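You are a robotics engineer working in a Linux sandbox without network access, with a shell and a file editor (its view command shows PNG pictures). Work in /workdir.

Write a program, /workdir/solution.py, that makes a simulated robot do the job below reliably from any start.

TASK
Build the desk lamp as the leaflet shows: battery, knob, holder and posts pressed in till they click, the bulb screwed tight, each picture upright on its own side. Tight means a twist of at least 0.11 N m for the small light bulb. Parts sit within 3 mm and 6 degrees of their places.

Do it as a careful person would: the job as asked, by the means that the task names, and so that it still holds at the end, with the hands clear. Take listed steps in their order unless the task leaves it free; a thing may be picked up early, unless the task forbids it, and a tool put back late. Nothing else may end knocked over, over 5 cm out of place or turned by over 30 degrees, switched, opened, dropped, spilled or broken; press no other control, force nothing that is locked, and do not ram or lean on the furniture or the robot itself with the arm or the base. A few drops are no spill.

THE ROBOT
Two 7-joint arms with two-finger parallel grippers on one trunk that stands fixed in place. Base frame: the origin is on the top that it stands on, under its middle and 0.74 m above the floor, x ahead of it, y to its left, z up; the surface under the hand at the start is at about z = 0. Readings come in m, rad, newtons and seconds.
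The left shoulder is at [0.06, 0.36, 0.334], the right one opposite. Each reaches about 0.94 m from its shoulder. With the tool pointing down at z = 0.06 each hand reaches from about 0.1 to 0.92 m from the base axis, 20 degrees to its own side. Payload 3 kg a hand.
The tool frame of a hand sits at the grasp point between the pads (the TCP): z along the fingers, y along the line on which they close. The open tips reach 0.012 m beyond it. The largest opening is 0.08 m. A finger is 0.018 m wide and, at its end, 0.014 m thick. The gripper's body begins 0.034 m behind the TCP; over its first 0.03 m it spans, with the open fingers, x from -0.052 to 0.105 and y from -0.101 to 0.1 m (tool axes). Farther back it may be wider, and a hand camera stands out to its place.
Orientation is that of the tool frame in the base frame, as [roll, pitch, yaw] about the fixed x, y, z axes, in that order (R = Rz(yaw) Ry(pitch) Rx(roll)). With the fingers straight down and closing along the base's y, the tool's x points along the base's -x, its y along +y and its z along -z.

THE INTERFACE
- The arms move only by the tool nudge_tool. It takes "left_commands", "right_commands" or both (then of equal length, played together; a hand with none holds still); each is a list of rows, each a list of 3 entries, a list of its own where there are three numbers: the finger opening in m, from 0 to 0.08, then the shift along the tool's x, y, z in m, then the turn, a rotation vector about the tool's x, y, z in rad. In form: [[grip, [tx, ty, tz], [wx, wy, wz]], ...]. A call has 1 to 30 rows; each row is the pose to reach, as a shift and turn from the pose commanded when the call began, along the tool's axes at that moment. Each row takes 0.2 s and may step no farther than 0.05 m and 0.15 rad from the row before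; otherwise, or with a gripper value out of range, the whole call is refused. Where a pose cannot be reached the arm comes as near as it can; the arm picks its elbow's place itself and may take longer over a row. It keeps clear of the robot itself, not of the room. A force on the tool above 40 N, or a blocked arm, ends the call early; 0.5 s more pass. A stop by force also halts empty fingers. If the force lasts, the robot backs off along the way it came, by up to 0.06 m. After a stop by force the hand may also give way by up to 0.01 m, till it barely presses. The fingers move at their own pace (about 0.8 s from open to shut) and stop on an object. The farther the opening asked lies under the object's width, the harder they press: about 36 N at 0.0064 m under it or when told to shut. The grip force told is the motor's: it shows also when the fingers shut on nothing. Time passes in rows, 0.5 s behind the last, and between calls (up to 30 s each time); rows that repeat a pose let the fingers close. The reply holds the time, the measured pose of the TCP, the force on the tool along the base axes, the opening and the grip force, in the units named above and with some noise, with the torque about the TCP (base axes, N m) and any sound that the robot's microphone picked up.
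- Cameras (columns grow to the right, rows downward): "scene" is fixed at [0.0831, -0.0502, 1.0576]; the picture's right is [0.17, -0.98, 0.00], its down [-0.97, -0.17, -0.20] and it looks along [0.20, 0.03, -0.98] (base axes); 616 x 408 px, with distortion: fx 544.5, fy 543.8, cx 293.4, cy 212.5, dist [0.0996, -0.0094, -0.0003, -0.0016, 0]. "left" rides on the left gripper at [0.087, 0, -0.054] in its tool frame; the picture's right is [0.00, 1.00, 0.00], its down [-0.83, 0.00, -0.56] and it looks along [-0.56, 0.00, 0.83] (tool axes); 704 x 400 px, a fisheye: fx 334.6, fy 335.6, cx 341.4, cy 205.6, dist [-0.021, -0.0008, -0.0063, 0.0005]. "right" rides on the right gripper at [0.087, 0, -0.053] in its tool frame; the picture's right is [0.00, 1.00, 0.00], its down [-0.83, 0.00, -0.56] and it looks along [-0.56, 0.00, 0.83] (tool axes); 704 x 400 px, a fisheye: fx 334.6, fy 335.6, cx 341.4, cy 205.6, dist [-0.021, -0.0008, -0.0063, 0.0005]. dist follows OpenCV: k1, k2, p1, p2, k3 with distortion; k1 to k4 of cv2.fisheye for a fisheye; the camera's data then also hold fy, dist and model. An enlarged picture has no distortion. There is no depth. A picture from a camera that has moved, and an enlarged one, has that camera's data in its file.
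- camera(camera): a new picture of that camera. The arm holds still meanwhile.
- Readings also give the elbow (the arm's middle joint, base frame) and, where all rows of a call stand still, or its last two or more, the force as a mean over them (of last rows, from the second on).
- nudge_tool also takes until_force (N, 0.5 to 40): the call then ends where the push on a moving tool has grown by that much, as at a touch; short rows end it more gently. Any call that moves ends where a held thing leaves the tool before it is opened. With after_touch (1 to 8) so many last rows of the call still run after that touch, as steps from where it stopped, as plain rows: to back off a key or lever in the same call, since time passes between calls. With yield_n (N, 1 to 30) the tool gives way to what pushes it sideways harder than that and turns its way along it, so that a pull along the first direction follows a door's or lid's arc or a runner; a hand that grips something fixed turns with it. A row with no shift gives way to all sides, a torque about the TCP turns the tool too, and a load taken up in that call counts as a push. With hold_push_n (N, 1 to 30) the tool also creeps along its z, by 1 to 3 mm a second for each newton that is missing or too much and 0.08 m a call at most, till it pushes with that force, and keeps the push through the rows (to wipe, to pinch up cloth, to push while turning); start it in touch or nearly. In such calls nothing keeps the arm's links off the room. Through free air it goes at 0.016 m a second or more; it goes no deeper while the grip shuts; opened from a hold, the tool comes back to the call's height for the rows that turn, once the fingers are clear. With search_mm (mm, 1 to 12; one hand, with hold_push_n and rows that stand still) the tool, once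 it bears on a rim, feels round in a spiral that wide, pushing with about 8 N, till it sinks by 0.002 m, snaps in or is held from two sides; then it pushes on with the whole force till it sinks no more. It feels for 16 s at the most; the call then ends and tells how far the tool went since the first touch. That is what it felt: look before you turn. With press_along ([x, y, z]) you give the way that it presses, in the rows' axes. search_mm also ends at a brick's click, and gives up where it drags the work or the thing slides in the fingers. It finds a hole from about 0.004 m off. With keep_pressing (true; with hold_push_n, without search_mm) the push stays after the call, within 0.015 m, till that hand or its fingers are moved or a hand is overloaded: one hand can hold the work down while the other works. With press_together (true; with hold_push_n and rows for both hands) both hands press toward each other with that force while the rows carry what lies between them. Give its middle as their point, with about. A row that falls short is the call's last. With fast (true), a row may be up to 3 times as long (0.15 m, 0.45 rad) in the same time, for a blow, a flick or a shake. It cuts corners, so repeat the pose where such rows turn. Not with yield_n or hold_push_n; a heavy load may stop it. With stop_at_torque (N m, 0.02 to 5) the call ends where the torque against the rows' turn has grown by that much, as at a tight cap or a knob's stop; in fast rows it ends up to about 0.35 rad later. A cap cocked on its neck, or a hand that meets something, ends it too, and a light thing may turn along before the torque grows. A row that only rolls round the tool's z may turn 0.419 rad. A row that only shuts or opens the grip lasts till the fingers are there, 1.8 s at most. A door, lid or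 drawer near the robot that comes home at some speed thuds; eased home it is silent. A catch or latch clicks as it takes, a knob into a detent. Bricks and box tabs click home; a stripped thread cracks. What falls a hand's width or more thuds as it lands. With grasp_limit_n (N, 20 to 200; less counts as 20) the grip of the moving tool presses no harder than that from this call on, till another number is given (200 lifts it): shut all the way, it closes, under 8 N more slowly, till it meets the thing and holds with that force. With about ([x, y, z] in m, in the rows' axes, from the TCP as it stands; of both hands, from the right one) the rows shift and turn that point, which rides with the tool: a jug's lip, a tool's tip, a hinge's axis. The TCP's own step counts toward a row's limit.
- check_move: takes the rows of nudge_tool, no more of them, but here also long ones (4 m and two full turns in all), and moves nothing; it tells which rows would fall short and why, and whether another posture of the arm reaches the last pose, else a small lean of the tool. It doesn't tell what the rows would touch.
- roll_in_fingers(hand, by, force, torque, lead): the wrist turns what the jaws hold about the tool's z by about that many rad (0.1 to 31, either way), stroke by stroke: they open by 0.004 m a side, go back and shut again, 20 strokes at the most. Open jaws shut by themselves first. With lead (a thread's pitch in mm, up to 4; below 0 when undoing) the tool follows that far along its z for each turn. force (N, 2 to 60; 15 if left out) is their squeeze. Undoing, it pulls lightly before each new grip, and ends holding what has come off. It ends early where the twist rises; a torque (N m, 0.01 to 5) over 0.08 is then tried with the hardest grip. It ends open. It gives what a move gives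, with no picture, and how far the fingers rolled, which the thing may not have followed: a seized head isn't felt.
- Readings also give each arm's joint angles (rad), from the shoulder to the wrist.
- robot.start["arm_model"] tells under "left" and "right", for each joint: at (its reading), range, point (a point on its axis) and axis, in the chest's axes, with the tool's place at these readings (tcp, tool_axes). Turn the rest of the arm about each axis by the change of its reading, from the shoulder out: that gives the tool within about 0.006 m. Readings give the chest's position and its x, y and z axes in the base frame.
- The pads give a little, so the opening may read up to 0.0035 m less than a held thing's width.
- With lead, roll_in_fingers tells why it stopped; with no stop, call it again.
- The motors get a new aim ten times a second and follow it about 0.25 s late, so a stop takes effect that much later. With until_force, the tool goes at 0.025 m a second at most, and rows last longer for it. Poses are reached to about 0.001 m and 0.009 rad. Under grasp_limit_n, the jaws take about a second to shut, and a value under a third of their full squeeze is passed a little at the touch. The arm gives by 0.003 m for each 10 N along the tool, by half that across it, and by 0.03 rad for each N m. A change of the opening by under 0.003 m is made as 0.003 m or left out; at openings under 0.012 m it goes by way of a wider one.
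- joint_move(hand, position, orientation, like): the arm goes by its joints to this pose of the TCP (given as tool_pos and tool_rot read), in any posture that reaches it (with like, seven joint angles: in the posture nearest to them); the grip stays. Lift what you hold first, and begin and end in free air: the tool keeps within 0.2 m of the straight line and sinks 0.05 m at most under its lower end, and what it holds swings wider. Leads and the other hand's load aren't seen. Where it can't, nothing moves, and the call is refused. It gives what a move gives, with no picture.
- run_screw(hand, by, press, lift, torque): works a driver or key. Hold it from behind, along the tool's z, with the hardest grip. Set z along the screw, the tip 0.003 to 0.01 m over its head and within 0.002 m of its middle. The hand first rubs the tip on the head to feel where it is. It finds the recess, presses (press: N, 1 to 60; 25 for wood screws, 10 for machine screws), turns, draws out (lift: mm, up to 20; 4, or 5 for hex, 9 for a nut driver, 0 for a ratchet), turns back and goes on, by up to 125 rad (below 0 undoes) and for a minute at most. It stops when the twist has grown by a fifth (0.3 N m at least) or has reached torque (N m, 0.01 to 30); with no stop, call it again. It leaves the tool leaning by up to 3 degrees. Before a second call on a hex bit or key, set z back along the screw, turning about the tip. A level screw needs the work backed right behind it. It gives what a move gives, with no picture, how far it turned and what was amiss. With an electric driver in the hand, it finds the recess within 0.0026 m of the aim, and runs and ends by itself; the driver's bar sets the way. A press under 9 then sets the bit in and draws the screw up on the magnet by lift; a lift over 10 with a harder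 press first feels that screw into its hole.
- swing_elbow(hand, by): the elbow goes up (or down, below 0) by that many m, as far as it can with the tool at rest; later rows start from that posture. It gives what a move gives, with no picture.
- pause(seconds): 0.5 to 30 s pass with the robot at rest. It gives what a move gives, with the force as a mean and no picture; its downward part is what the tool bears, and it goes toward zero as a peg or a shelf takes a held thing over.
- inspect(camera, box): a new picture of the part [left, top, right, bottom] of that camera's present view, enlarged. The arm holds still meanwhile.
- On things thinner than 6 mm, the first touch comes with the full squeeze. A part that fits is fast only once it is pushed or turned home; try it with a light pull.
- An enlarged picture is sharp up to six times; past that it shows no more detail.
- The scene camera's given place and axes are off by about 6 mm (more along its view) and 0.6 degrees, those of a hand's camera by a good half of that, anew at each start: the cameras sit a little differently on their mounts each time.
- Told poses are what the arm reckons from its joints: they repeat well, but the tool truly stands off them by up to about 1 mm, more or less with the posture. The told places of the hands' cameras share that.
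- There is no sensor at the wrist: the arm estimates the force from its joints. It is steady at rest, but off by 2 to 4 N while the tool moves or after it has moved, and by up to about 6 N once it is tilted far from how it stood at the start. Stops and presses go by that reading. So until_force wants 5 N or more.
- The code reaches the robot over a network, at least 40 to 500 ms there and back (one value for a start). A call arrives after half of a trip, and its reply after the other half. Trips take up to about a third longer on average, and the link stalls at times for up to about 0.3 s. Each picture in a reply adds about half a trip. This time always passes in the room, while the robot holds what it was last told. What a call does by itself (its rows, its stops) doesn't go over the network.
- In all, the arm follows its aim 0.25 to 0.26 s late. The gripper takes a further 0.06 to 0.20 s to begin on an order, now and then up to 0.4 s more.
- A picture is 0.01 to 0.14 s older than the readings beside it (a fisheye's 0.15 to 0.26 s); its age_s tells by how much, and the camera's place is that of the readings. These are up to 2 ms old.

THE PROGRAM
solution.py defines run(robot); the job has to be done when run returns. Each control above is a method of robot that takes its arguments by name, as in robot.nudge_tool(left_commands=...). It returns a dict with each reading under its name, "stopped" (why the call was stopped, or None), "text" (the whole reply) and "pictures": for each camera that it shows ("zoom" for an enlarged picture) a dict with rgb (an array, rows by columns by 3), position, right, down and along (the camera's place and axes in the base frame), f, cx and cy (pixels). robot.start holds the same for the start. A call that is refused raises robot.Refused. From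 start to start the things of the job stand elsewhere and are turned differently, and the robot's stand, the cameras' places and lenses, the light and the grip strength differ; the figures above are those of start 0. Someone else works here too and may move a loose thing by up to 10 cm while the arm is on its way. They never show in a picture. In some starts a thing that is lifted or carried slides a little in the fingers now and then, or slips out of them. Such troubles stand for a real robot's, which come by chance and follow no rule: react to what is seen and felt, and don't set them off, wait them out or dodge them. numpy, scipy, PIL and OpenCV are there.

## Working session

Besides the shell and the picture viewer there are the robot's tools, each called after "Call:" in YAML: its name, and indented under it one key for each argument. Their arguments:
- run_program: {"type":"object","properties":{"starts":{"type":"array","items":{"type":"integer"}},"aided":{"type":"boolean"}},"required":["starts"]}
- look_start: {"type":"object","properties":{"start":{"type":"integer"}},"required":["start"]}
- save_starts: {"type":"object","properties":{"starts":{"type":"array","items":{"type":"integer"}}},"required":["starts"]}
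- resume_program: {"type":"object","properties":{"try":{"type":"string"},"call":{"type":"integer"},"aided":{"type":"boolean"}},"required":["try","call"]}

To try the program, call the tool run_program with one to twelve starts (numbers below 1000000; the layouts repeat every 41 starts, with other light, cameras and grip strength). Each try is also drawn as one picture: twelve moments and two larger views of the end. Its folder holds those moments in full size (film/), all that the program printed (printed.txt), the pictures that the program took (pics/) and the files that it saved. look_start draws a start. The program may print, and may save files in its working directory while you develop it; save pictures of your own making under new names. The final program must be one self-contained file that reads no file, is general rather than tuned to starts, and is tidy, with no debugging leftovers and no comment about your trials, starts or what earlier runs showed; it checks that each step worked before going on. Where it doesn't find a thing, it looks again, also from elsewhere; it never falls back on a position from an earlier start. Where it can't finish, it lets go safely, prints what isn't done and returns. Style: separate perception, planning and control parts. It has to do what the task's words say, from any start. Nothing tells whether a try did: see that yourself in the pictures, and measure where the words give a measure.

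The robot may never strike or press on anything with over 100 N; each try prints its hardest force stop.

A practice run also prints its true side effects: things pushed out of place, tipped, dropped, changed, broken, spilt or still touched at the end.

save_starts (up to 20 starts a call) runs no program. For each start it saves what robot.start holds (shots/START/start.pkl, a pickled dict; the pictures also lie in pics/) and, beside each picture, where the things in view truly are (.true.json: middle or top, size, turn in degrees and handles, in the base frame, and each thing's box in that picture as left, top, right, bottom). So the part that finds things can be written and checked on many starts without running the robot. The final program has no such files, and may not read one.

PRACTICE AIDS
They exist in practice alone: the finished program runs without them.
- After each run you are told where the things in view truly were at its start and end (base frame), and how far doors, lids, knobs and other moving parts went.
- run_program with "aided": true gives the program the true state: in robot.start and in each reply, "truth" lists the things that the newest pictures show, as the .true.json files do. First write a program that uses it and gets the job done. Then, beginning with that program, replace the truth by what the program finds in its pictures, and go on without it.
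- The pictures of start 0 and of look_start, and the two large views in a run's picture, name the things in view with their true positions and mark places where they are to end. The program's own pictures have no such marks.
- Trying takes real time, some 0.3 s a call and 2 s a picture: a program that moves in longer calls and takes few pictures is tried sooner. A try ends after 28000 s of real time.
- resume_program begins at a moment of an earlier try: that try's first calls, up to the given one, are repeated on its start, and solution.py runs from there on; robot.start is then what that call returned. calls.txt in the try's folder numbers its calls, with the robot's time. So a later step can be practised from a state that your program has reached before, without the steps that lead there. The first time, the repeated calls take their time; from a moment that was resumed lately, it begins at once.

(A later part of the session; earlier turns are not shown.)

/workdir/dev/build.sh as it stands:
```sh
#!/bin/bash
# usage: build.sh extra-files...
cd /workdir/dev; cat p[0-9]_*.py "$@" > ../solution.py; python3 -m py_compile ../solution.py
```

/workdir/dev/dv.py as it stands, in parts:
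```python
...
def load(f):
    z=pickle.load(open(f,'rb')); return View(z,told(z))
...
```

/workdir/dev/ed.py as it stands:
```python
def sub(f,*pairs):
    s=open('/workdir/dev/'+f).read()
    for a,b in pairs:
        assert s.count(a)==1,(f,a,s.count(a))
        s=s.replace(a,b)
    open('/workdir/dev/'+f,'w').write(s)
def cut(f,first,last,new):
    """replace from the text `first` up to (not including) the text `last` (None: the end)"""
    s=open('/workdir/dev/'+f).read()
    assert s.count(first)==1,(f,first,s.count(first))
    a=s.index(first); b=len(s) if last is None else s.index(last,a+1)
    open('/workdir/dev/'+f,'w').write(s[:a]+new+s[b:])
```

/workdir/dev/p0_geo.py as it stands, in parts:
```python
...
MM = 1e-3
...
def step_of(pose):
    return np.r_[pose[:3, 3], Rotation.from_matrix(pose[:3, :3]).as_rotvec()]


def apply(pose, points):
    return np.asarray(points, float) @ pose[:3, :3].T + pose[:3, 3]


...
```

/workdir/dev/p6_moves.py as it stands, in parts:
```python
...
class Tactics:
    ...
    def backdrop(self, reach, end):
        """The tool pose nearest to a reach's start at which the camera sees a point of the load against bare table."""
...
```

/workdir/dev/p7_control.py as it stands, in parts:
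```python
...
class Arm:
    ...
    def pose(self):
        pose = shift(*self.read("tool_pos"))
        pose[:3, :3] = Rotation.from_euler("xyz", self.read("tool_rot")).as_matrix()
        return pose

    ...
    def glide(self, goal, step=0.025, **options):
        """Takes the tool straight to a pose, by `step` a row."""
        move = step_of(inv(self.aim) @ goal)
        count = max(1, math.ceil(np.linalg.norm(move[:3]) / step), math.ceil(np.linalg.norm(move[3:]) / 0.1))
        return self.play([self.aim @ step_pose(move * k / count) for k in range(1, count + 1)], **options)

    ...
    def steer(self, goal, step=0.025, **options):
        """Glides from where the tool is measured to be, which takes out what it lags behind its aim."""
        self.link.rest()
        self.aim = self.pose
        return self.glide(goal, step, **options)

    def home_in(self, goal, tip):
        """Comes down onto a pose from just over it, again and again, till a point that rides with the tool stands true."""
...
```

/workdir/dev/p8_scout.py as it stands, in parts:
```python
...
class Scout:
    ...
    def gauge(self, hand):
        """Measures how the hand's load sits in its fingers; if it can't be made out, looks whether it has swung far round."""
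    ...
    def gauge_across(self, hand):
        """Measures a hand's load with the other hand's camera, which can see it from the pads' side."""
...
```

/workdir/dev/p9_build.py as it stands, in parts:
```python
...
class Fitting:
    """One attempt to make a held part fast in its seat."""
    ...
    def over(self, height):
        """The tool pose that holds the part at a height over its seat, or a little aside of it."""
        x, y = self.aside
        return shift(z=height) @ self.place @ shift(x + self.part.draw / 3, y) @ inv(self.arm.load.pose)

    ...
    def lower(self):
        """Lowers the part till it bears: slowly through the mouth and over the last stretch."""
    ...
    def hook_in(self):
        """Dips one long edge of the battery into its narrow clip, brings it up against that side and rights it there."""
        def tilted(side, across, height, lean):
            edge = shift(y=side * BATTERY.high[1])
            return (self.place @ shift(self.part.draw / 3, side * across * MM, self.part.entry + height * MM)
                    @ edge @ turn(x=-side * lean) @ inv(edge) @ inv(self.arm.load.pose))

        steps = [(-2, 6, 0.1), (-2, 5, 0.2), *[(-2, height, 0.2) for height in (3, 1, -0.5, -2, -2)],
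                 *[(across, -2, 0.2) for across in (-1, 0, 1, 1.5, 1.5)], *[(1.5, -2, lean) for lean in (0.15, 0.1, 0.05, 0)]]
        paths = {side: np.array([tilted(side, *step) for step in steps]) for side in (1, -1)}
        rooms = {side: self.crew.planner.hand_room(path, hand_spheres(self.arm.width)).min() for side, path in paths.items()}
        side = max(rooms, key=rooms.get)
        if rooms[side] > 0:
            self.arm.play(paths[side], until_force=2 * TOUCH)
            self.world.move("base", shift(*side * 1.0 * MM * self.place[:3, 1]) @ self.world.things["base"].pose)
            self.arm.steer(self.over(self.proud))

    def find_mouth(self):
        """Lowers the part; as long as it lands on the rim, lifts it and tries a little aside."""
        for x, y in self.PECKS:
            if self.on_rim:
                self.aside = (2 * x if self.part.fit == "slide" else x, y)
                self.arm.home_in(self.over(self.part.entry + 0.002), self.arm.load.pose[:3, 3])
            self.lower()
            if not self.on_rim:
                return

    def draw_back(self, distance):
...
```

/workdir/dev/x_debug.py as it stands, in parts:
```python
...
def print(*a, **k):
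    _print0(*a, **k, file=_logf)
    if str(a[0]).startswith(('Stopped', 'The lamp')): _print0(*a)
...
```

```bash
cd /workdir/dev; cat > /tmp/e3.py <<'EOF'
from ed import *
sub('p9_build.py',
("""            self.arm.steer(self.over(self.proud))

""", """            self.arm.steer(self.over(self.proud))
            self.lower()

"""),
('''        """Lowers the part; as long as it lands on the rim, lifts it and tries a little aside."""
        for x, y in self.PECKS:
            if self.on_rim:
                self.aside = (2 * x if self.part.fit == "slide" else x, y)
                self.arm.home_in(self.over(self.part.entry + 0.002), self.arm.load.pose[:3, 3])
            self.lower()
            if not self.on_rim:
                return
''', '''        """Lowers the part; as long as it lands on the rim, lifts it and tries a little aside."""
        for x, y in self.PECKS:
            if not self.on_rim:
                return
            self.aside = (2 * x if self.part.fit == "slide" else x, y)
            self.arm.home_in(self.over(self.part.entry + 0.002), self.arm.load.pose[:3, 3])
            self.lower()
'''))
EOF
PYTHONPATH=. python3 /tmp/e3.py
cat > x_across.py <<'EOF'
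def _gp(self):
    near = max(np.array([(35.5, 0, 3), (-35.5, 0, 3)]) * MM, key=lambda end: apply(self.arm.load.pose, end)[0])
    self.arm.glide(self.crew.tactics.backdrop(self.reach, apply(self.arm.load.pose, near)))
    self.scout.gauge(self.arm.hand)
    before = self.arm.load.pose.copy()
    self.scout.gauge_across(self.arm.hand)
    print('     across changed', np.round(step_of(inv(before) @ self.arm.load.pose) * 1e3, 1))
    self.arm.glide(self.reach.before, 0.015)
Fitting.gauge_panel = _gp
EOF
./build.sh x_debug.py x_across.py; cat x_debug.py
```

```text
# ---- development hooks (not part of the final program) ----
import pickle, time, sys, traceback, os
np.set_printoptions(precision=2, suppress=True, linewidth=170)
_D = dict(calls=0, fits=0, crew=None, t0=time.time())
_logf = open('log.txt', 'w', buffering=1); _print0 = print
def print(*a, **k):
    _print0(*a, **k, file=_logf)
    if str(a[0]).startswith(('Stopped', 'The lamp')): _print0(*a)
def _who(n=2):
    f = sys._getframe(n); names = []
    while f and len(names) < 6:
        if f.f_code.co_name not in ('act', 'play', 'glide', 'steer', 'swing', '_act', 'rise', '_moved', 'rest', 'set_grip', '<genexpr>', '<module>', 'run', '_run', 'wrapper'): names.append(f.f_code.co_name)
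        f = f.f_back
    return names[0] if names else ''
_act0 = Link.act
def _act(self, control, **a):
    _D['calls'] += 1
    r = _act0(self, control, **a)
    if r.get('truth'):
        with open('truth.pkl', 'ab') as f: pickle.dump((_D['calls'], r['truth']), f)
    if control == 'inspect':
        if r.get('heard'): print('     heard at inspect', r['heard'])
        return r
    hand = a.get('hand') or ('left' if 'left_commands' in a else 'right' if 'right_commands' in a else _D.get('hand', 'left'))
    _D['hand'] = hand
    extra = {k: v[:60] if isinstance(v, str) else v for k, v in r.items() if k not in _D.setdefault('keys', set(self.robot.start)) and k not in ('truth',) and 'mean force' not in k and 'joints allow' not in k and not k.startswith('stop')}
    opts = {k: v for k, v in a.items() if k not in ('left_commands', 'right_commands', 'position', 'orientation', 'like', 'hand', 'seconds')}
    rows = a.get(hand + '_commands')
    print('%4d %6.1f %-9s %-5s %-10s' % (_D['calls'], r['clock'], _who(), hand, control[:10]), np.array(r[hand + '_tool_pos']) * 1e3, 'F', np.array(r[hand + '_force']).round(1),
          'Mz %.2f w %.1f g %.0f' % (r[hand + '_torque'][2], r[hand + '_grip_width'] * 1e3, r[hand + '_grasp_force']),
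          ('rows %d %s' % (len(rows), np.r_[rows[-1][1], rows[-1][2]] * 1e3)) if rows else '', opts or '', extra or '', (r['stopped'] or '').replace('the force on the tool changed by as much as was asked', 'force').split('; the commanded')[0])
    with open('texts.txt', 'a') as f: f.write('--- %d %s\n%s\n' % (_D['calls'], control, r['text']))
    return r
Link.act = _act
_snap0 = Eye.snap
def _snap(self, *a, **k):
    v = _snap0(self, *a, **k); v.call = _D['calls']; v.hand = self.arm.hand; v.tool = self.arm.pose
    return v
Eye.snap = _snap
def _name(shape):
    for k, v in list(globals().items()) + list(PANELS.items()):
        if v is shape: return k
    return shape.pieces and [(type(p).__name__, p.points, p.colour, p.traced) for p in shape.pieces]
_refine0 = refine
def refine(views, thing, frame, spread, reach, blockers=()):
    pose, match = _refine0(views, thing, frame, spread, reach, blockers)
    who = sys._getframe(1).f_code.co_name
    who = sys._getframe(2).f_code.co_name if who == 'settle' else who
    if who not in ('respin', 'spot', 'find_leaflet', 'in_fingers', 'in_seat', 'study'): _record(who, views, thing, frame, spread, reach, blockers, pose, match)
    return pose, match
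_inf0 = in_fingers
def in_fingers(view, held, tool, spread=IN_HAND):
    pose, match = _inf0(view, held, tool, spread); _record('gauge' if spread is IN_HAND else 'taker', [view], held, tool, spread, .002, [], pose, match); return pose, match
_ins0 = in_seat
def in_seat(view, thing, blockers, spread=SEATED):
    pose, match = _ins0(view, thing, blockers, spread); _record('confirm' if spread is SEATED else 'berth', [view], thing, thing.pose, spread, .003, blockers, pose, match); return pose, match
_study0 = study
def study(views, lead, known):
    t0 = time.process_time(); find = _study0(views, lead, known); print('     study score %.2f at' % find.score, find.thing.middle * 1e3, 'z axis', find.thing.pose[:3, 2], '%.0fs' % (time.process_time() - t0))
    for v in views: _record('study', [v], lead, lead.pose, TUMBLED, .005, known, find.thing.pose, match_of(v, lead.shape, find.thing.pose, known))
    return find
_leads0 = leads
def leads(views, shape, known):
    t0 = time.process_time(); out = _leads0(views, shape, known); print('     leads', [(t.middle[:2] * 1e3).round().tolist() for t in out[:6]], '%.0fs' % (time.process_time() - t0)); return out
def _record(who, views, thing, frame, spread, reach, blockers, pose, match):
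        _D['fits'] += 1; v = views[-1]
        d = step_of(inv(frame) @ pose @ inv(thing.pose) @ frame)
        print('     fit %d (call %d) %s %s match %.2f moved' % (_D['fits'], v.call, who, str(_name(thing.shape))[:8], match), d * 1e3)
        with open('fits.pkl', 'ab') as f:
            pickle.dump(dict(n=_D['fits'], call=v.call, who=who, shape=_name(thing.shape), prior=thing.pose, pose=pose, frame=frame, spread=spread, reach=reach, match=match,
                             blockers=[(_name(b.shape), b.pose) for b in blockers], hands=[(_name(b.shape), b.pose) for b in v.hands], cam=v.pose, f=v.f, c=v.centre, tool=v.tool,
                             balance=v.balance, jpg=cv2.imencode('.jpg', v.rgb, [cv2.IMWRITE_JPEG_QUALITY, 97])[1]), f)
_wide0 = Scout.wide_views
def _wide(self, survey):
    vs = _wide0(self, survey)
    for v in vs:
        with open('wide.pkl', 'ab') as f:
            pickle.dump(dict(call=v.call, hands=[(_name(b.shape), b.pose) for b in v.hands], cam=v.pose, f=v.f, c=v.centre, balance=v.balance, jpg=cv2.imencode('.jpg', v.rgb, [cv2.IMWRITE_JPEG_QUALITY, 97])[1]), f)
    return vs
Scout.wide_views = _wide
_run0 = run
def run(robot):
    try: _run0(robot)
    except Exception:
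        print('Error', traceback.format_exc()); _print0(traceback.format_exc()[-600:])
    print('===== end after call', _D['calls'], 'cpu %.0f real %.0f' % (time.process_time(), time.time() - _D['t0']))
_fit0 = Builder.fit
def _fit(self, part):
    _D['crew'] = self.crew
    c = self.crew
    print('=====', part.name, 'after call', _D['calls'], 'cpu %.0f real %.0f' % (time.process_time(), time.time() - _D['t0']))
    state = dict(things={n: (_name(t.shape), t.pose) for n, t in c.world.things.items()}, carriers=dict(c.world.carriers), wall=c.world.right_wall, calls=_D['calls'],
                 eyes={h: (e.mount, e.balance, {k: v for k, v in e.lens.items()}) for h, e in c.eyes.items()}, start={k: v for k, v in c.link.robot.start.items() if k != 'pictures'} if 'start' not in _D else _D['start'],
                 grips={h: a.grip for h, a in c.arms.items()}, part=part.name)
    pickle.dump(state, open('state_%s.pkl' % part.name.replace(' ', ''), 'wb'))
    return _fit0(self, part)
Builder.fit = _fit
def _shape(n): return PANELS[n] if n in PANELS else globals()[n]
def restore(robot, path):
    st = pickle.load(open(path, 'rb')); _D['start'] = st['start']; _D['calls'] = st['calls']
    now = dict(robot.start)
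    robot.start.setdefault('arm_model', st['start']['arm_model'])
    robot.start['pictures'] = {h: st['eyes'][h][2] for h in HANDS}
    for k, v in st['start'].items(): robot.start.setdefault(k, v)
    b = Builder(robot); c = b.crew
    c.link.act('pause', seconds=.5)
    for h in HANDS:
        c.eyes[h].mount, c.eyes[h].balance, _ = st['eyes'][h]; c.arms[h].grip = st['grips'][h]; c.arms[h].aim = c.arms[h].pose
    for n, (s, p) in st['things'].items(): c.world.put(n, Thing(_shape(s), p), st['carriers'][n])
    c.world.right_wall = st['wall']
    return b, [p.name for p in STEPS].index(st['part'])
```

Call:
run_program:
  starts: [17,4,6]
  aided: true

```text
start 17: the program ran to its end; ended at 1327 s after 815 calls; force stops 0; side effects: none; picture: runs/034_start17/film.png
truly, at the start (base frame, m): lamp base middle [0.369, 0.089, 0.018], turned 165.0 degrees; green tree panel middle [0.378, 0.496, 0.059], turned -77.0 degrees; blue rocket panel middle [0.415, 0.336, 0.059], turned -77.0 degrees; yellow star panel middle [0.434, 0.256, 0.059], turned -77.0 degrees; red heart panel middle [0.394, 0.415, 0.059], turned -77.0 degrees; lamp roof middle [0.184, 0.282, 0.012], turned 89.0 degrees; corner post middle [0.392, -0.062, 0.072], turned -95.0 degrees; corner post middle [0.387, -0.113, 0.072], turned -95.0 degrees; corner post middle [0.382, -0.165, 0.072], turned -95.0 degrees; corner post middle [0.377, -0.217, 0.072], turned -95.0 degrees; bulb holder middle [0.483, -0.056, 0.014], turned -15.0 degrees; small light bulb middle [0.272, -0.322, 0.014], turned -78.0 degrees; lamp battery middle [0.129, -0.064, 0.009], turned -69.0 degrees; dimmer knob middle [0.124, 0.064, 0.009], turned 118.0 degrees; lamp leaflet middle [0.65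, 0.207, 0.133], turned -88.0 degrees; panel stand middle [0.404, 0.376, 0.01], turned -77.0 degrees
truly, at the end (base frame, m): lamp base middle [0.366, 0.087, 0.018], turned 164.0 degrees; green tree panel middle [0.347, 0.02, 0.075], turned 165.0 degrees; blue rocket panel middle [0.396, 0.048, 0.075], turned -106.0 degrees; yellow star panel middle [0.319, 0.07, 0.075], turned -106.0 degrees; red heart panel middle [0.369, 0.097, 0.075], turned 164.0 degrees; lamp roof middle [0.358, 0.059, 0.142], turned 74.0 degrees; corner post middle [0.386, 0.009, 0.074], turned -105.0 degrees; corner post middle [0.309, 0.031, 0.074], turned -16.0 degrees; corner post middle [0.407, 0.086, 0.074], turned -106.0 degrees; corner post middle [0.33, 0.108, 0.074], turned -15.0 degrees; bulb holder middle [0.358, 0.059, 0.028], turned -109.0 degrees; small light bulb middle [0.358, 0.059, 0.062], turned 168.0 degrees; lamp battery middle [0.406, 0.137, 0.03], turned 165.0 degrees; dimmer knob middle [0.347, 0.153, 0.033], turned 73.0 degrees
The lamp is built.

start 4: the program ran to its end; ended at 1629 s after 839 calls; force stops 0; side effects: none; picture: runs/034_start4/film.png
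truly, at the start (base frame, m): lamp base middle [0.303, 0.127, 0.018], turned -87.0 degrees; green tree panel middle [0.377, 0.49, 0.059], turned -62.0 degrees; blue rocket panel middle [0.453, 0.344, 0.059], turned -62.0 degrees; yellow star panel middle [0.491, 0.272, 0.059], turned -62.0 degrees; red heart panel middle [0.412, 0.416, 0.059], turned -62.0 degrees; lamp roof middle [0.215, 0.295, 0.012], turned 97.0 degrees; corner post middle [0.426, -0.045, 0.072], turned -94.0 degrees; corner post middle [0.422, -0.097, 0.072], turned -94.0 degrees; corner post middle [0.418, -0.149, 0.072], turned -94.0 degrees; corner post middle [0.415, -0.201, 0.072], turned -94.0 degrees; bulb holder middle [0.509, 0.016, 0.014], turned -92.0 degrees; small light bulb middle [0.534, -0.187, 0.014], turned 13.0 degrees; lamp battery middle [0.136, 0.099, 0.009], turned -39.0 degrees; dimmer knob middle [0.185, 0.003, 0.009], turned 147.0 degrees; lamp leaflet middle [0.661, 0.07, 0.133], turned -91.0 degrees; panel stand middle [0.432, 0.38, 0.01], turned -62.0 degrees
truly, at the end (base frame, m): lamp base middle [0.3, 0.127, 0.018], turned -88.0 degrees; green tree panel middle [0.371, 0.129, 0.075], turned -89.0 degrees; blue rocket panel middle [0.329, 0.168, 0.075], turned 1.0 degrees; yellow star panel middle [0.332, 0.088, 0.075], turned 1.0 degrees; red heart panel middle [0.291, 0.127, 0.075], turned -88.0 degrees; lamp roof middle [0.33, 0.127, 0.142], turned 2.0 degrees; corner post middle [0.369, 0.169, 0.074], turned 2.0 degrees; corner post middle [0.372, 0.089, 0.074], turned -88.0 degrees; corner post middle [0.289, 0.167, 0.074], turned -178.0 degrees; corner post middle [0.292, 0.087, 0.074], turned -89.0 degrees; bulb holder middle [0.33, 0.128, 0.028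], turned 88.0 degrees; small light bulb middle [0.331, 0.128, 0.061], turned -16.0 degrees; lamp battery middle [0.242, 0.15, 0.029], turned -89.0 degrees; dimmer knob middle [0.243, 0.09, 0.033], turned -121.0 degrees
The lamp is built.

start 6: the program ran to its end; ended at 1361 s after 810 calls; force stops 0; side effects: none; picture: runs/034_start6/film.png
truly, at the start (base frame, m): lamp base middle [0.429, 0.062, 0.018], turned -168.0 degrees; green tree panel middle [0.355, 0.531, 0.059], turned -90.0 degrees; blue rocket panel middle [0.356, 0.367, 0.059], turned -90.0 degrees; yellow star panel middle [0.356, 0.285, 0.059], turned -90.0 degrees; red heart panel middle [0.353, 0.449, 0.059], turned -90.0 degrees; lamp roof middle [0.209, 0.227, 0.012], turned -65.0 degrees; corner post middle [0.403, -0.097, 0.072], turned -92.0 degrees; corner post middle [0.401, -0.149, 0.072], turned -92.0 degrees; corner post middle [0.399, -0.201, 0.072], turned -92.0 degrees; corner post middle [0.398, -0.253, 0.072], turned -92.0 degrees; bulb holder middle [0.261, -0.098, 0.014], turned 140.0 degrees; small light bulb middle [0.259, -0.255, 0.014], turned -50.0 degrees; lamp battery middle [0.481, -0.322, 0.009], turned 95.0 degrees; dimmer knob middle [0.276, 0.025, 0.009], turned 127.0 degrees; lamp leaflet middle [0.622, 0.138, 0.133], turned -90.0 degrees; lamp parts stand middle [0.365, -0.174, 0.009], turned -92.0 degrees
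truly, at the end (base frame, m): lamp base middle [0.43, 0.061, 0.018], turned -170.0 degrees; green tree panel middle [0.442, -0.009, 0.075], turned -170.0 degrees; blue rocket panel middle [0.475, 0.037, 0.075], turned 100.0 degrees; yellow star panel middle [0.396, 0.024, 0.075], turned -80.0 degrees; red heart panel middle [0.429, 0.07, 0.075], turned -170.0 degrees; lamp roof middle [0.435, 0.031, 0.142], turned -170.0 degrees; corner post middle [0.482, -0.002, 0.074], turned -81.0 degrees; corner post middle [0.403, -0.015, 0.074], turned 10.0 degrees; corner post middle [0.468, 0.077, 0.074], turned -80.0 degrees; corner post middle [0.389, 0.064, 0.074], turned 10.0 degrees; small light bulb middle [0.436, 0.031, 0.062], turned 38.0 degrees; lamp battery middle [0.445, 0.122, 0.029], turned -170.0 degrees; dimmer knob middle [0.385, 0.112, 0.033], turned 106.0 degrees
The lamp is built.
```

```bash
cd /workdir/dev; for s in 17 4 6; do echo == $s; grep -n "across\|Setback\|taker\|=====" ../runs/034_start$s/log.txt | cut -c1-170; done
```

```text
== 17
57:===== battery after call 64 cpu 43 real 176
97:===== knob after call 103 cpu 46 real 226
136:===== holder after call 141 cpu 56 real 300
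162:     fit 26 (call 167) taker HOLDER match 0.74 moved [-0.21  0.77  0.41 18.35 -0.32 -3.15]
216:===== bulb after call 220 cpu 63 real 415
247:     fit 38 (call 251) taker BULB match 0.62 moved [-0.68  0.15  0.09  0.19  9.71 -4.32]
365:===== post 1 after call 368 cpu 73 real 611
413:===== post 2 after call 415 cpu 77 real 670
458:===== post 3 after call 459 cpu 81 real 727
503:===== post 4 after call 503 cpu 84 real 784
546:===== tree after call 545 cpu 89 real 845
568:     across changed [-0. -0.  0.  0.  0.  0.]
592:===== rocket after call 589 cpu 92 real 897
613:     fit 82 (call 610) taker rocket match 0.75 moved [-0.47  0.34  0.66  2.18 -1.14  5.23]
616:     fit 83 (call 613) gauge_across rocket match 0.81 moved [ 0.82 -0.35 -1.   -1.85 -2.07 -5.57]
617:     across changed [-0.   0.   0.3  0.3  3.2  0.3]
643:===== star after call 638 cpu 96 real 960
664:     fit 90 (call 659) taker star match 0.71 moved [-0.46  0.24  0.76  1.11  1.01  2.89]
667:     fit 91 (call 662) gauge_across star match 0.89 moved [ 0.58 -0.21 -1.01 -1.03 -3.09 -2.23]
668:     across changed [ 0.   0.   0.3  0.1  2.1 -0.7]
692:===== heart after call 685 cpu 100 real 1020
716:     fit 98 (call 709) taker heart match 0.78 moved [-0.47  0.03  0.07  1.52  1.42  1.76]
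720:     fit 99 (call 713) gauge_across heart match 0.90 moved [ 0.85  0.02 -0.56 -1.58 -6.12 -2.5 ]
721:     across changed [ 0.1  0.1  0.5  0.1 -4.7  0.7]
745:===== roof after call 736 cpu 103 real 1085
830:===== end after call 815 cpu 123 real 1200
== 4
58:===== battery after call 65 cpu 45 real 188
97:===== knob after call 103 cpu 47 real 248
140:===== holder after call 145 cpu 59 real 339
193:     fit 30 (call 199) taker HOLDER match 0.58 moved [-0.51 -1.31  0.63  2.52 -1.1   0.21]
237:===== bulb after call 242 cpu 69 real 496
284:     fit 42 (call 289) taker BULB match 0.53 moved [-0.32 -0.77 -1.02  1.31 39.44  0.79]
408:===== post 1 after call 412 cpu 78 real 732
453:===== post 2 after call 456 cpu 82 real 797
497:===== post 3 after call 499 cpu 86 real 863
538:===== post 4 after call 539 cpu 90 real 923
577:===== tree after call 577 cpu 95 real 982
602:     fit 80 (call 602) taker tree match 0.82 moved [-1.27 -0.46  0.09  1.22 -2.68 -4.8 ]
606:     fit 81 (call 606) gauge_across tree match 0.77 moved [ 0.9   0.34  0.18 -1.5   4.16  6.88]
607:     across changed [-0.1 -0.  -0.3 -0.3 -1.5 -0.1]
633:===== rocket after call 631 cpu 99 real 1055
655:     fit 88 (call 653) taker rocket match 0.80 moved [ 0.01 -0.36  0.26 -0.4  -0.83 -4.42]
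659:     fit 89 (call 657) gauge_across rocket match 0.81 moved [ 0.04  0.36 -0.23  0.12  1.34  4.86]
660:     across changed [-0.  -0.  -0.  -0.3 -0.5 -0.4]
680:===== star after call 676 cpu 103 real 1120
702:     fit 96 (call 698) taker star match 0.81 moved [ 0.03 -0.57  0.61  0.67 -1.42 -4.83]
706:     fit 97 (call 702) gauge_across star match 0.88 moved [-0.01  0.47 -0.65 -0.7   0.38  7.11]
707:     across changed [-0.1 -0.   0.  -0.   1.  -0.3]
733:===== heart after call 727 cpu 107 real 1195
757:     fit 104 (call 751) taker heart match 0.82 moved [-1.06 -0.62  0.07  2.56 -0.25 -6.78]
761:     fit 105 (call 755) gauge_across heart match 0.82 moved [ 0.32  0.52  0.71 -3.25  5.25  7.77]
762:     across changed [-0.3  0.  -0.8 -0.7 -5.  -1. ]
786:===== roof after call 778 cpu 112 real 1281
793:Setback: the right arm fell short
799:Setback: the right arm fell short
856:===== end after call 839 cpu 128 real 1375
== 6
57:===== battery after call 64 cpu 40 real 171
97:===== knob after call 103 cpu 42 real 230
140:===== holder after call 145 cpu 52 real 311
191:     fit 30 (call 197) taker HOLDER match 0.75 moved [-0.51 -0.15  0.56  5.73  1.68  1.78]
244:===== bulb after call 249 cpu 65 real 461
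290:     fit 45 (call 296) taker BULB match 0.56 moved [ 0.34 -0.95 -0.76  0.43 37.42  5.6 ]
412:===== post 1 after call 417 cpu 73 real 681
451:===== post 2 after call 455 cpu 77 real 729
492:===== post 3 after call 495 cpu 81 real 784
537:===== post 4 after call 539 cpu 85 real 843
578:===== tree after call 579 cpu 89 real 898
602:     fit 83 (call 603) taker tree match 0.82 moved [-0.5   0.27  0.55 -2.94  3.34  4.99]
606:     fit 84 (call 607) gauge_across tree match 0.85 moved [ 0.46 -0.25 -0.52  2.88 -3.07 -5.47]
607:     across changed [-0.  -0.  -0.  -0.1 -0.3  0.5]
631:===== rocket after call 630 cpu 93 real 968
653:     across changed [-0. -0.  0. -0.  0. -0.]
673:===== star after call 670 cpu 96 real 1019
694:     fit 97 (call 691) taker star match 0.91 moved [-0.68 -0.22  0.79  2.08  0.39  5.26]
697:     fit 98 (call 694) gauge_across star match 0.85 moved [ 0.51  0.2  -0.72 -1.92  0.1  -5.2 ]
698:     across changed [ 0.   0.  -0.1  0.2 -0.5 -0. ]
722:===== heart after call 717 cpu 100 real 1078
743:     across changed [-0.  0. -0. -0. -0. -0.]
769:===== roof after call 762 cpu 102 real 1134
819:===== end after call 810 cpu 109 real 1192
```

```bash
cd /workdir/dev; sed -n 786,856p ../runs/034_start4/log.txt | cut -c1-200; grep -n -A12 "^--- 785 " ../runs/034_start4/texts.txt | cut -c1-400
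```

```text
===== roof after call 778 cpu 112 real 1281
 779 1511.4 travel    left  nudge_tool [290.6 128.3 211.7] F [-0.2  0.8  0.7] Mz -0.05 w 13.4 g 0 rows 2 [ -0.08  -0.06 -40.     0.    -0.     0.  ]   
 780 1513.8 travel    left  joint_move [330.3 342.3 470.2] F [0.4 0.5 0. ] Mz -0.06 w 13.4 g 0    
 781 1516.1 travel    right joint_move [ 340.5 -145.6  404.4] F [ 1.9 -0.1  3.3] Mz 0.03 w 26.6 g 0    
 782 1518.4 travel    right joint_move [333.6  96.1 290.6] F [-0.6 -0.8  0.8] Mz 0.19 w 26.6 g 0    
 783 1520.6 travel    right joint_move [214.1 295.1 179.3] F [ 1.3 -0.7  1.2] Mz -0.02 w 26.6 g 0    
 784 1523.9 travel    right nudge_tool [214.  295.1 118. ] F [0.5 0.2 2.5] Mz 0.28 w 26.6 g 0 rows 4 [ -0.09  -0.06 100.    -0.    -0.     0.  ] {'until_force': 10.0} {'right hand out of reach, approa
Setback: the right arm fell short
 785 1526.6 travel    right nudge_tool [214.  294.  198.1] F [ 1.8 -0.5 -0.6] Mz -0.03 w 26.6 g 0 rows 3 [ -0.16   0.37 -80.    -0.     0.    -0.  ]   
 786 1529.6 travel    right joint_move [488.5  53.6 186. ] F [0.5 2.7 0.1] Mz 0.06 w 26.6 g 0    
 787 1532.9 travel    right joint_move [271.5 217.6 231.9] F [2.5 1.2 1.6] Mz 0.01 w 26.6 g 0    
 788 1534.5 travel    right joint_move [213.6 295.3 179.6] F [ 1.4 -1.6 -0.4] Mz 0.05 w 26.6 g 0    
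 789 1537.9 travel    right nudge_tool [214.1 295.  118.1] F [ 1.6 -0.8  1.5] Mz 0.16 w 26.6 g 0 rows 4 [  0.09   0.06 100.     0.    -0.    -0.  ] {'until_force': 10.0} {'right hand out of reach, app
Setback: the right arm fell short
 790 1540.7 travel    right nudge_tool [214.3 295.3 218. ] F [ 0.6  0.7 -0.9] Mz -0.13 w 26.6 g 0 rows 4 [  -0.4     0.16 -100.      0.     -0.     -0.  ]   
 791 1543.5 travel    right joint_move [471.3  72.2 187.5] F [-0.3  0.6  1.5] Mz -0.08 w 26.6 g 0    
 792 1546.3 travel    right joint_move [214.1 295.3 199.5] F [1.6 0.  0.8] Mz -0.04 w 26.6 g 0    
 793 1552.0 travel    right nudge_tool [214.3 294.9  79.1] F [ 1.9 -1.   1.8] Mz 0.16 w 26.6 g 0 rows 5 [ -0.13  -0.   120.    -0.     0.    -0.  ] {'until_force': 10.0}  
 794 1553.5 pick      right nudge_tool [214.1 294.9  79.2] F [ 2.  -1.7  1.2] Mz 0.15 w 59.6 g 0 rows 1 [ 0.  0.  0. -0.  0. -0.]   
 795 1554.8 snap      right pause      [214.  294.9  79.2] F [ 2.1 -1.7  1.4] Mz 0.15 w 59.6 g 0    
     fit 110 (call 796) locate ROOF match 0.79 moved [-0.15 -0.08 -1.02 -0.12 -1.64  4.29]
 797 1557.5 close_on  right nudge_tool [214.  295.1  53.2] F [0.7 0.5 1.6] Mz 0.14 w 28.6 g 0 rows 2 [-0.12 -0.06 25.9   1.23  0.66 -3.59] {'until_force': 8.0}  
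 798 1558.8 close_on  right pause      [213.9 295.1  53.3] F [0.8 0.6 1.9] Mz 0.14 w 28.6 g 0    
 799 1562.2 close_on  right nudge_tool [214.4 295.5  18.4] F [1.1 0.8 1.9] Mz 0.08 w 28.6 g 0 rows 12 [ 0.03  0.15 35.    1.23  0.66 -3.59] {'until_force': 8.0}  
 800 1563.6 close_on  right nudge_tool [214.4 295.5  18.6] F [1.6 1.1 2.3] Mz 0.14 w 16.6 g 44 rows 1 [ 0.  0.  0. -0.  0.  0.]   
 801 1565.1 close_on  right pause      [214.4 295.5  18.6] F [1.5 1.1 2.3] Mz 0.12 w 16.6 g 44    
 802 1566.8 pick      right nudge_tool [214.3 293.3  62. ] F [ 2.2 -1.2 -4.3] Mz -0.03 w 16.6 g 44 rows 4 [  0.12   0.02 -45.    -0.     0.     0.  ]   
 803 1568.8 travel    right nudge_tool [216.3 294.1  83.1] F [ 3.9 -3.3 -3.1] Mz -0.08 w 16.8 g 44 rows 1 [  0.05   0.01 -20.    -0.     0.     0.  ]   
 804 1570.4 travel    right joint_move [289.9 329.7 204.2] F [ 2.2  1.9 -0.2] Mz -0.03 w 16.8 g 44    
 805 1572.6 travel    right joint_move [330.7 127.3 214. ] F [1.5 1.4 0.7] Mz 0.01 w 16.8 g 45    
 806 1574.3 travel    right nudge_tool [330.8 127.6 193.6] F [ 1.8 -0.8  0.2] Mz 0.05 w 16.8 g 44 rows 1 [ 0.03 -0.03 20.    0.    0.   -0.  ] {'until_force': 10.0}  
 807 1575.7 snap      right pause      [330.7 127.5 193.8] F [ 1.6 -0.8  0.1] Mz 0.06 w 16.8 g 44    
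     fit 111 (call 808) locate [('Solid match 0.73 moved [-0.53 -0.8   0.14  0.12  0.3   4.02]
     fit 112 (call 809) gauge ROOF match 0.30 moved [   0.37   -0.23    1.81  -38.33  257.77 -304.08]
     fit 113 (call 810) gauge ROOF match 0.21 moved [ -0.77  -0.06  26.01 143.43  20.12 -41.53]
     fit 114 (call 810) gauge ROOF match 0.18 moved [  5.04  -0.07  14.56   0.03 234.3   -1.76]
     fit 115 (call 810) gauge ROOF match 0.19 moved [   4.86    0.17   12.18   -1.51 -114.63   -3.33]
     fit 116 (call 810) gauge ROOF match 0.57 moved [  -2.34   -0.12    1.36  -63.32  -60.91 -147.04]
     fit 117 (call 810) gauge ROOF match 0.19 moved [-0.5  -0.01  0.18 -2.55 -3.11 -4.07]
     fit 118 (call 810) gauge ROOF match 0.20 moved [  5.9    0.03   8.98  -8.32 118.28  -0.4 ]
 811 1586.7 travel    right nudge_tool [330.8 127.4 233.6] F [ 0.3 -0.7 -1. ] Mz -0.13 w 16.8 g 44 rows 2 [ -0.05   0.07 -40.     0.     0.    -0.  ]   
 812 1588.4 travel    right joint_move [329.9 124.4 215. ] F [ 0.8  0.2 -0.2] Mz 0.10 w 16.8 g 45    
 813 1590.2 travel    right nudge_tool [329.5 123.9 194.4] F [ 0.7 -1.1 -0.6] Mz 0.19 w 16.8 g 44 rows 1 [ 6.67  0.09 18.86  0.    0.    0.  ] {'until_force': 10.0}  
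 814 1591.6 snap      right pause      [329.6 123.9 194.5] F [ 0.7 -1.  -0.4] Mz 0.19 w 16.8 g 44    
     fit 119 (call 815) locate [('Solid match 0.72 moved [-0.18 -0.43  0.01 -1.12  0.01  1.03]
     fit 120 (call 816) gauge ROOF match 0.62 moved [ -1.01   0.05   0.54  -3.14  -5.93 -13.35]
 817 1595.5 line_up   right nudge_tool [329.7 122.9 175.1] F [ 2.   0.  -1.9] Mz 0.24 w 16.8 g 44 rows 1 [ 7.41  0.18 17.53  2.88  7.17 14.14] {'until_force': 8.0}  
 818 1596.9 snap      right pause      [329.7 123.  175.3] F [ 2.1 -0.2 -1.9] Mz 0.23 w 16.8 g 44    
     fit 121 (call 819) locate [('Solid match 0.74 moved [-0.08  0.47  0.11  0.66  0.11 -0.13]
     fit 122 (call 820) gauge ROOF match 0.62 moved [ 0.    0.03  0.03  0.6  -0.37  0.62]
 821 1600.4 line_up   right nudge_tool [329.5 122.7 167.9] F [ 2.3 -1.2 -0.8] Mz 0.32 w 16.8 g 44 rows 1 [ 2.55  0.39  7.24 -0.94 -0.27 -3.2 ] {'until_force': 8.0}  
 822 1601.8 home_in   right pause      [329.4 122.6 168.1] F [ 2.3 -1.2 -0.7] Mz 0.33 w 16.8 g 44    
 823 1602.9 home_in   right nudge_tool [329.  123.6 167.7] F [ 2.1 -1.3  0.3] Mz 0.29 w 16.8 g 44 rows 1 [-0.22  0.13  0.58 -0.94 -0.27 -3.2 ]   
 824 1604.8 home_in   right nudge_tool [328.8 123.5 161.6] F [ 0.9 -1.4  0.5] Mz 0.16 w 16.8 g 44 rows 5 [1.97 0.02 5.67 0.   0.   0.  ]   
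 825 1606.2 home_in   right pause      [328.8 123.5 161.8] F [ 1.  -1.5  0.5] Mz 0.16 w 16.8 g 45    
 826 1608.2 home_in   right nudge_tool [329.3 123.3 161.1] F [ 0.4 -0.9  0.2] Mz 0.16 w 16.8 g 44 rows 5 [ 0.25 -0.42 -0.09  0.   -0.    0.  ]   
 827 1609.5 home_in   right pause      [329.3 123.3 161.3] F [ 0.5 -0.8  0.2] Mz 0.16 w 16.8 g 45    
 828 1612.5 lower     right nudge_tool [330.  123.5 149.5] F [1.1 2.1 3.1] Mz 0.28 w 16.8 g 44 rows 10 [ 4.26  0.03 12.28  0.   -0.    0.  ] {'until_force': 8.0}  
 829 1613.9 relax     right pause      [330.  123.5 149.5] F [1.3 1.6 3.2] Mz 0.32 w 16.8 g 44    
 830 1615.0 relax     right nudge_tool [330.1 123.7 149.5] F [1.4 0.5 1. ] Mz 0.29 w 16.8 g 44 rows 1 [-0.83 -0.6  -0.63 -2.03 -0.74 -2.46]   
 831 1616.4 snap      right pause      [330.  123.7 149.5] F [1.7 0.1 0.2] Mz 0.30 w 16.8 g 44    
     fit 123 (call 832) gauge ROOF match 0.60 moved [ 0.03  0.12 -0.03  2.91  3.48  2.68]
 833 1619.3 let_go    right nudge_tool [330.  123.7 149.5] F [ 1.7 -0.9  0.2] Mz 0.35 w 27.8 g 0 rows 1 [ 0.  0.  0. -0.  0. -0.]   
 834 1620.8 let_go    right nudge_tool [329.8 123.1 209. ] F [ 2.  -0.9 -0.8] Mz 0.16 w 27.8 g 0 rows 3 [-19.73  -0.09 -56.66  -0.     0.    -0.  ]   
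 835 1622.2 snap      right pause      [329.8 123.2 208.7] F [ 2.2 -1.  -0.9] Mz 0.16 w 27.8 g 0    
     fit 124 (call 836) locate [('Solid match 0.79 moved [ 0.05 -0.39 -0.19 -0.53  0.75 -0.26]
     fit 125 (call 837) confirm ROOF match 0.65 moved [-0.05 -0.11 -1.28 -5.19 -6.51  2.83]
The lamp is built.
 838 1627.0 travel    right joint_move [ 353.6 -212.3  414.8] F [1.7 1.2 0.7] Mz -0.05 w 27.8 g 0    
 839 1629.1 travel    right joint_move [ 329.4 -342.4  469.7] F [ 1.9  1.  -1.1] Mz 0.06 w 27.8 g 0    
===== end after call 839 cpu 128 real 1375
14262:--- 785 nudge_tool
14263-clock: 1526.6
14264-left_tool_pos: [0.3306, 0.3419, 0.4702]
14265-left_tool_rot: [-3.141, -0.004, 3.141]
14266-left_force: [0.1, 0.5, -1.2]
14267-left_torque: [0.02, -0.03, -0.03]
14268-left_grip_width: 0.0134
14269-left_grasp_force: 0.0
14270-left_joint angles: [0.065, -0.913, 0.002, 2.477, 0.002, 1.581, 0.065]
14271-left_elbow: [-0.1391, 0.3729, 0.5931]
14272-right_tool_pos: [0.214, 0.294, 0.1981]
14273-right_tool_rot: [3.138, -0.002, 0.648]
14274-right_force: [1.8, -0.5, -0.6]
```

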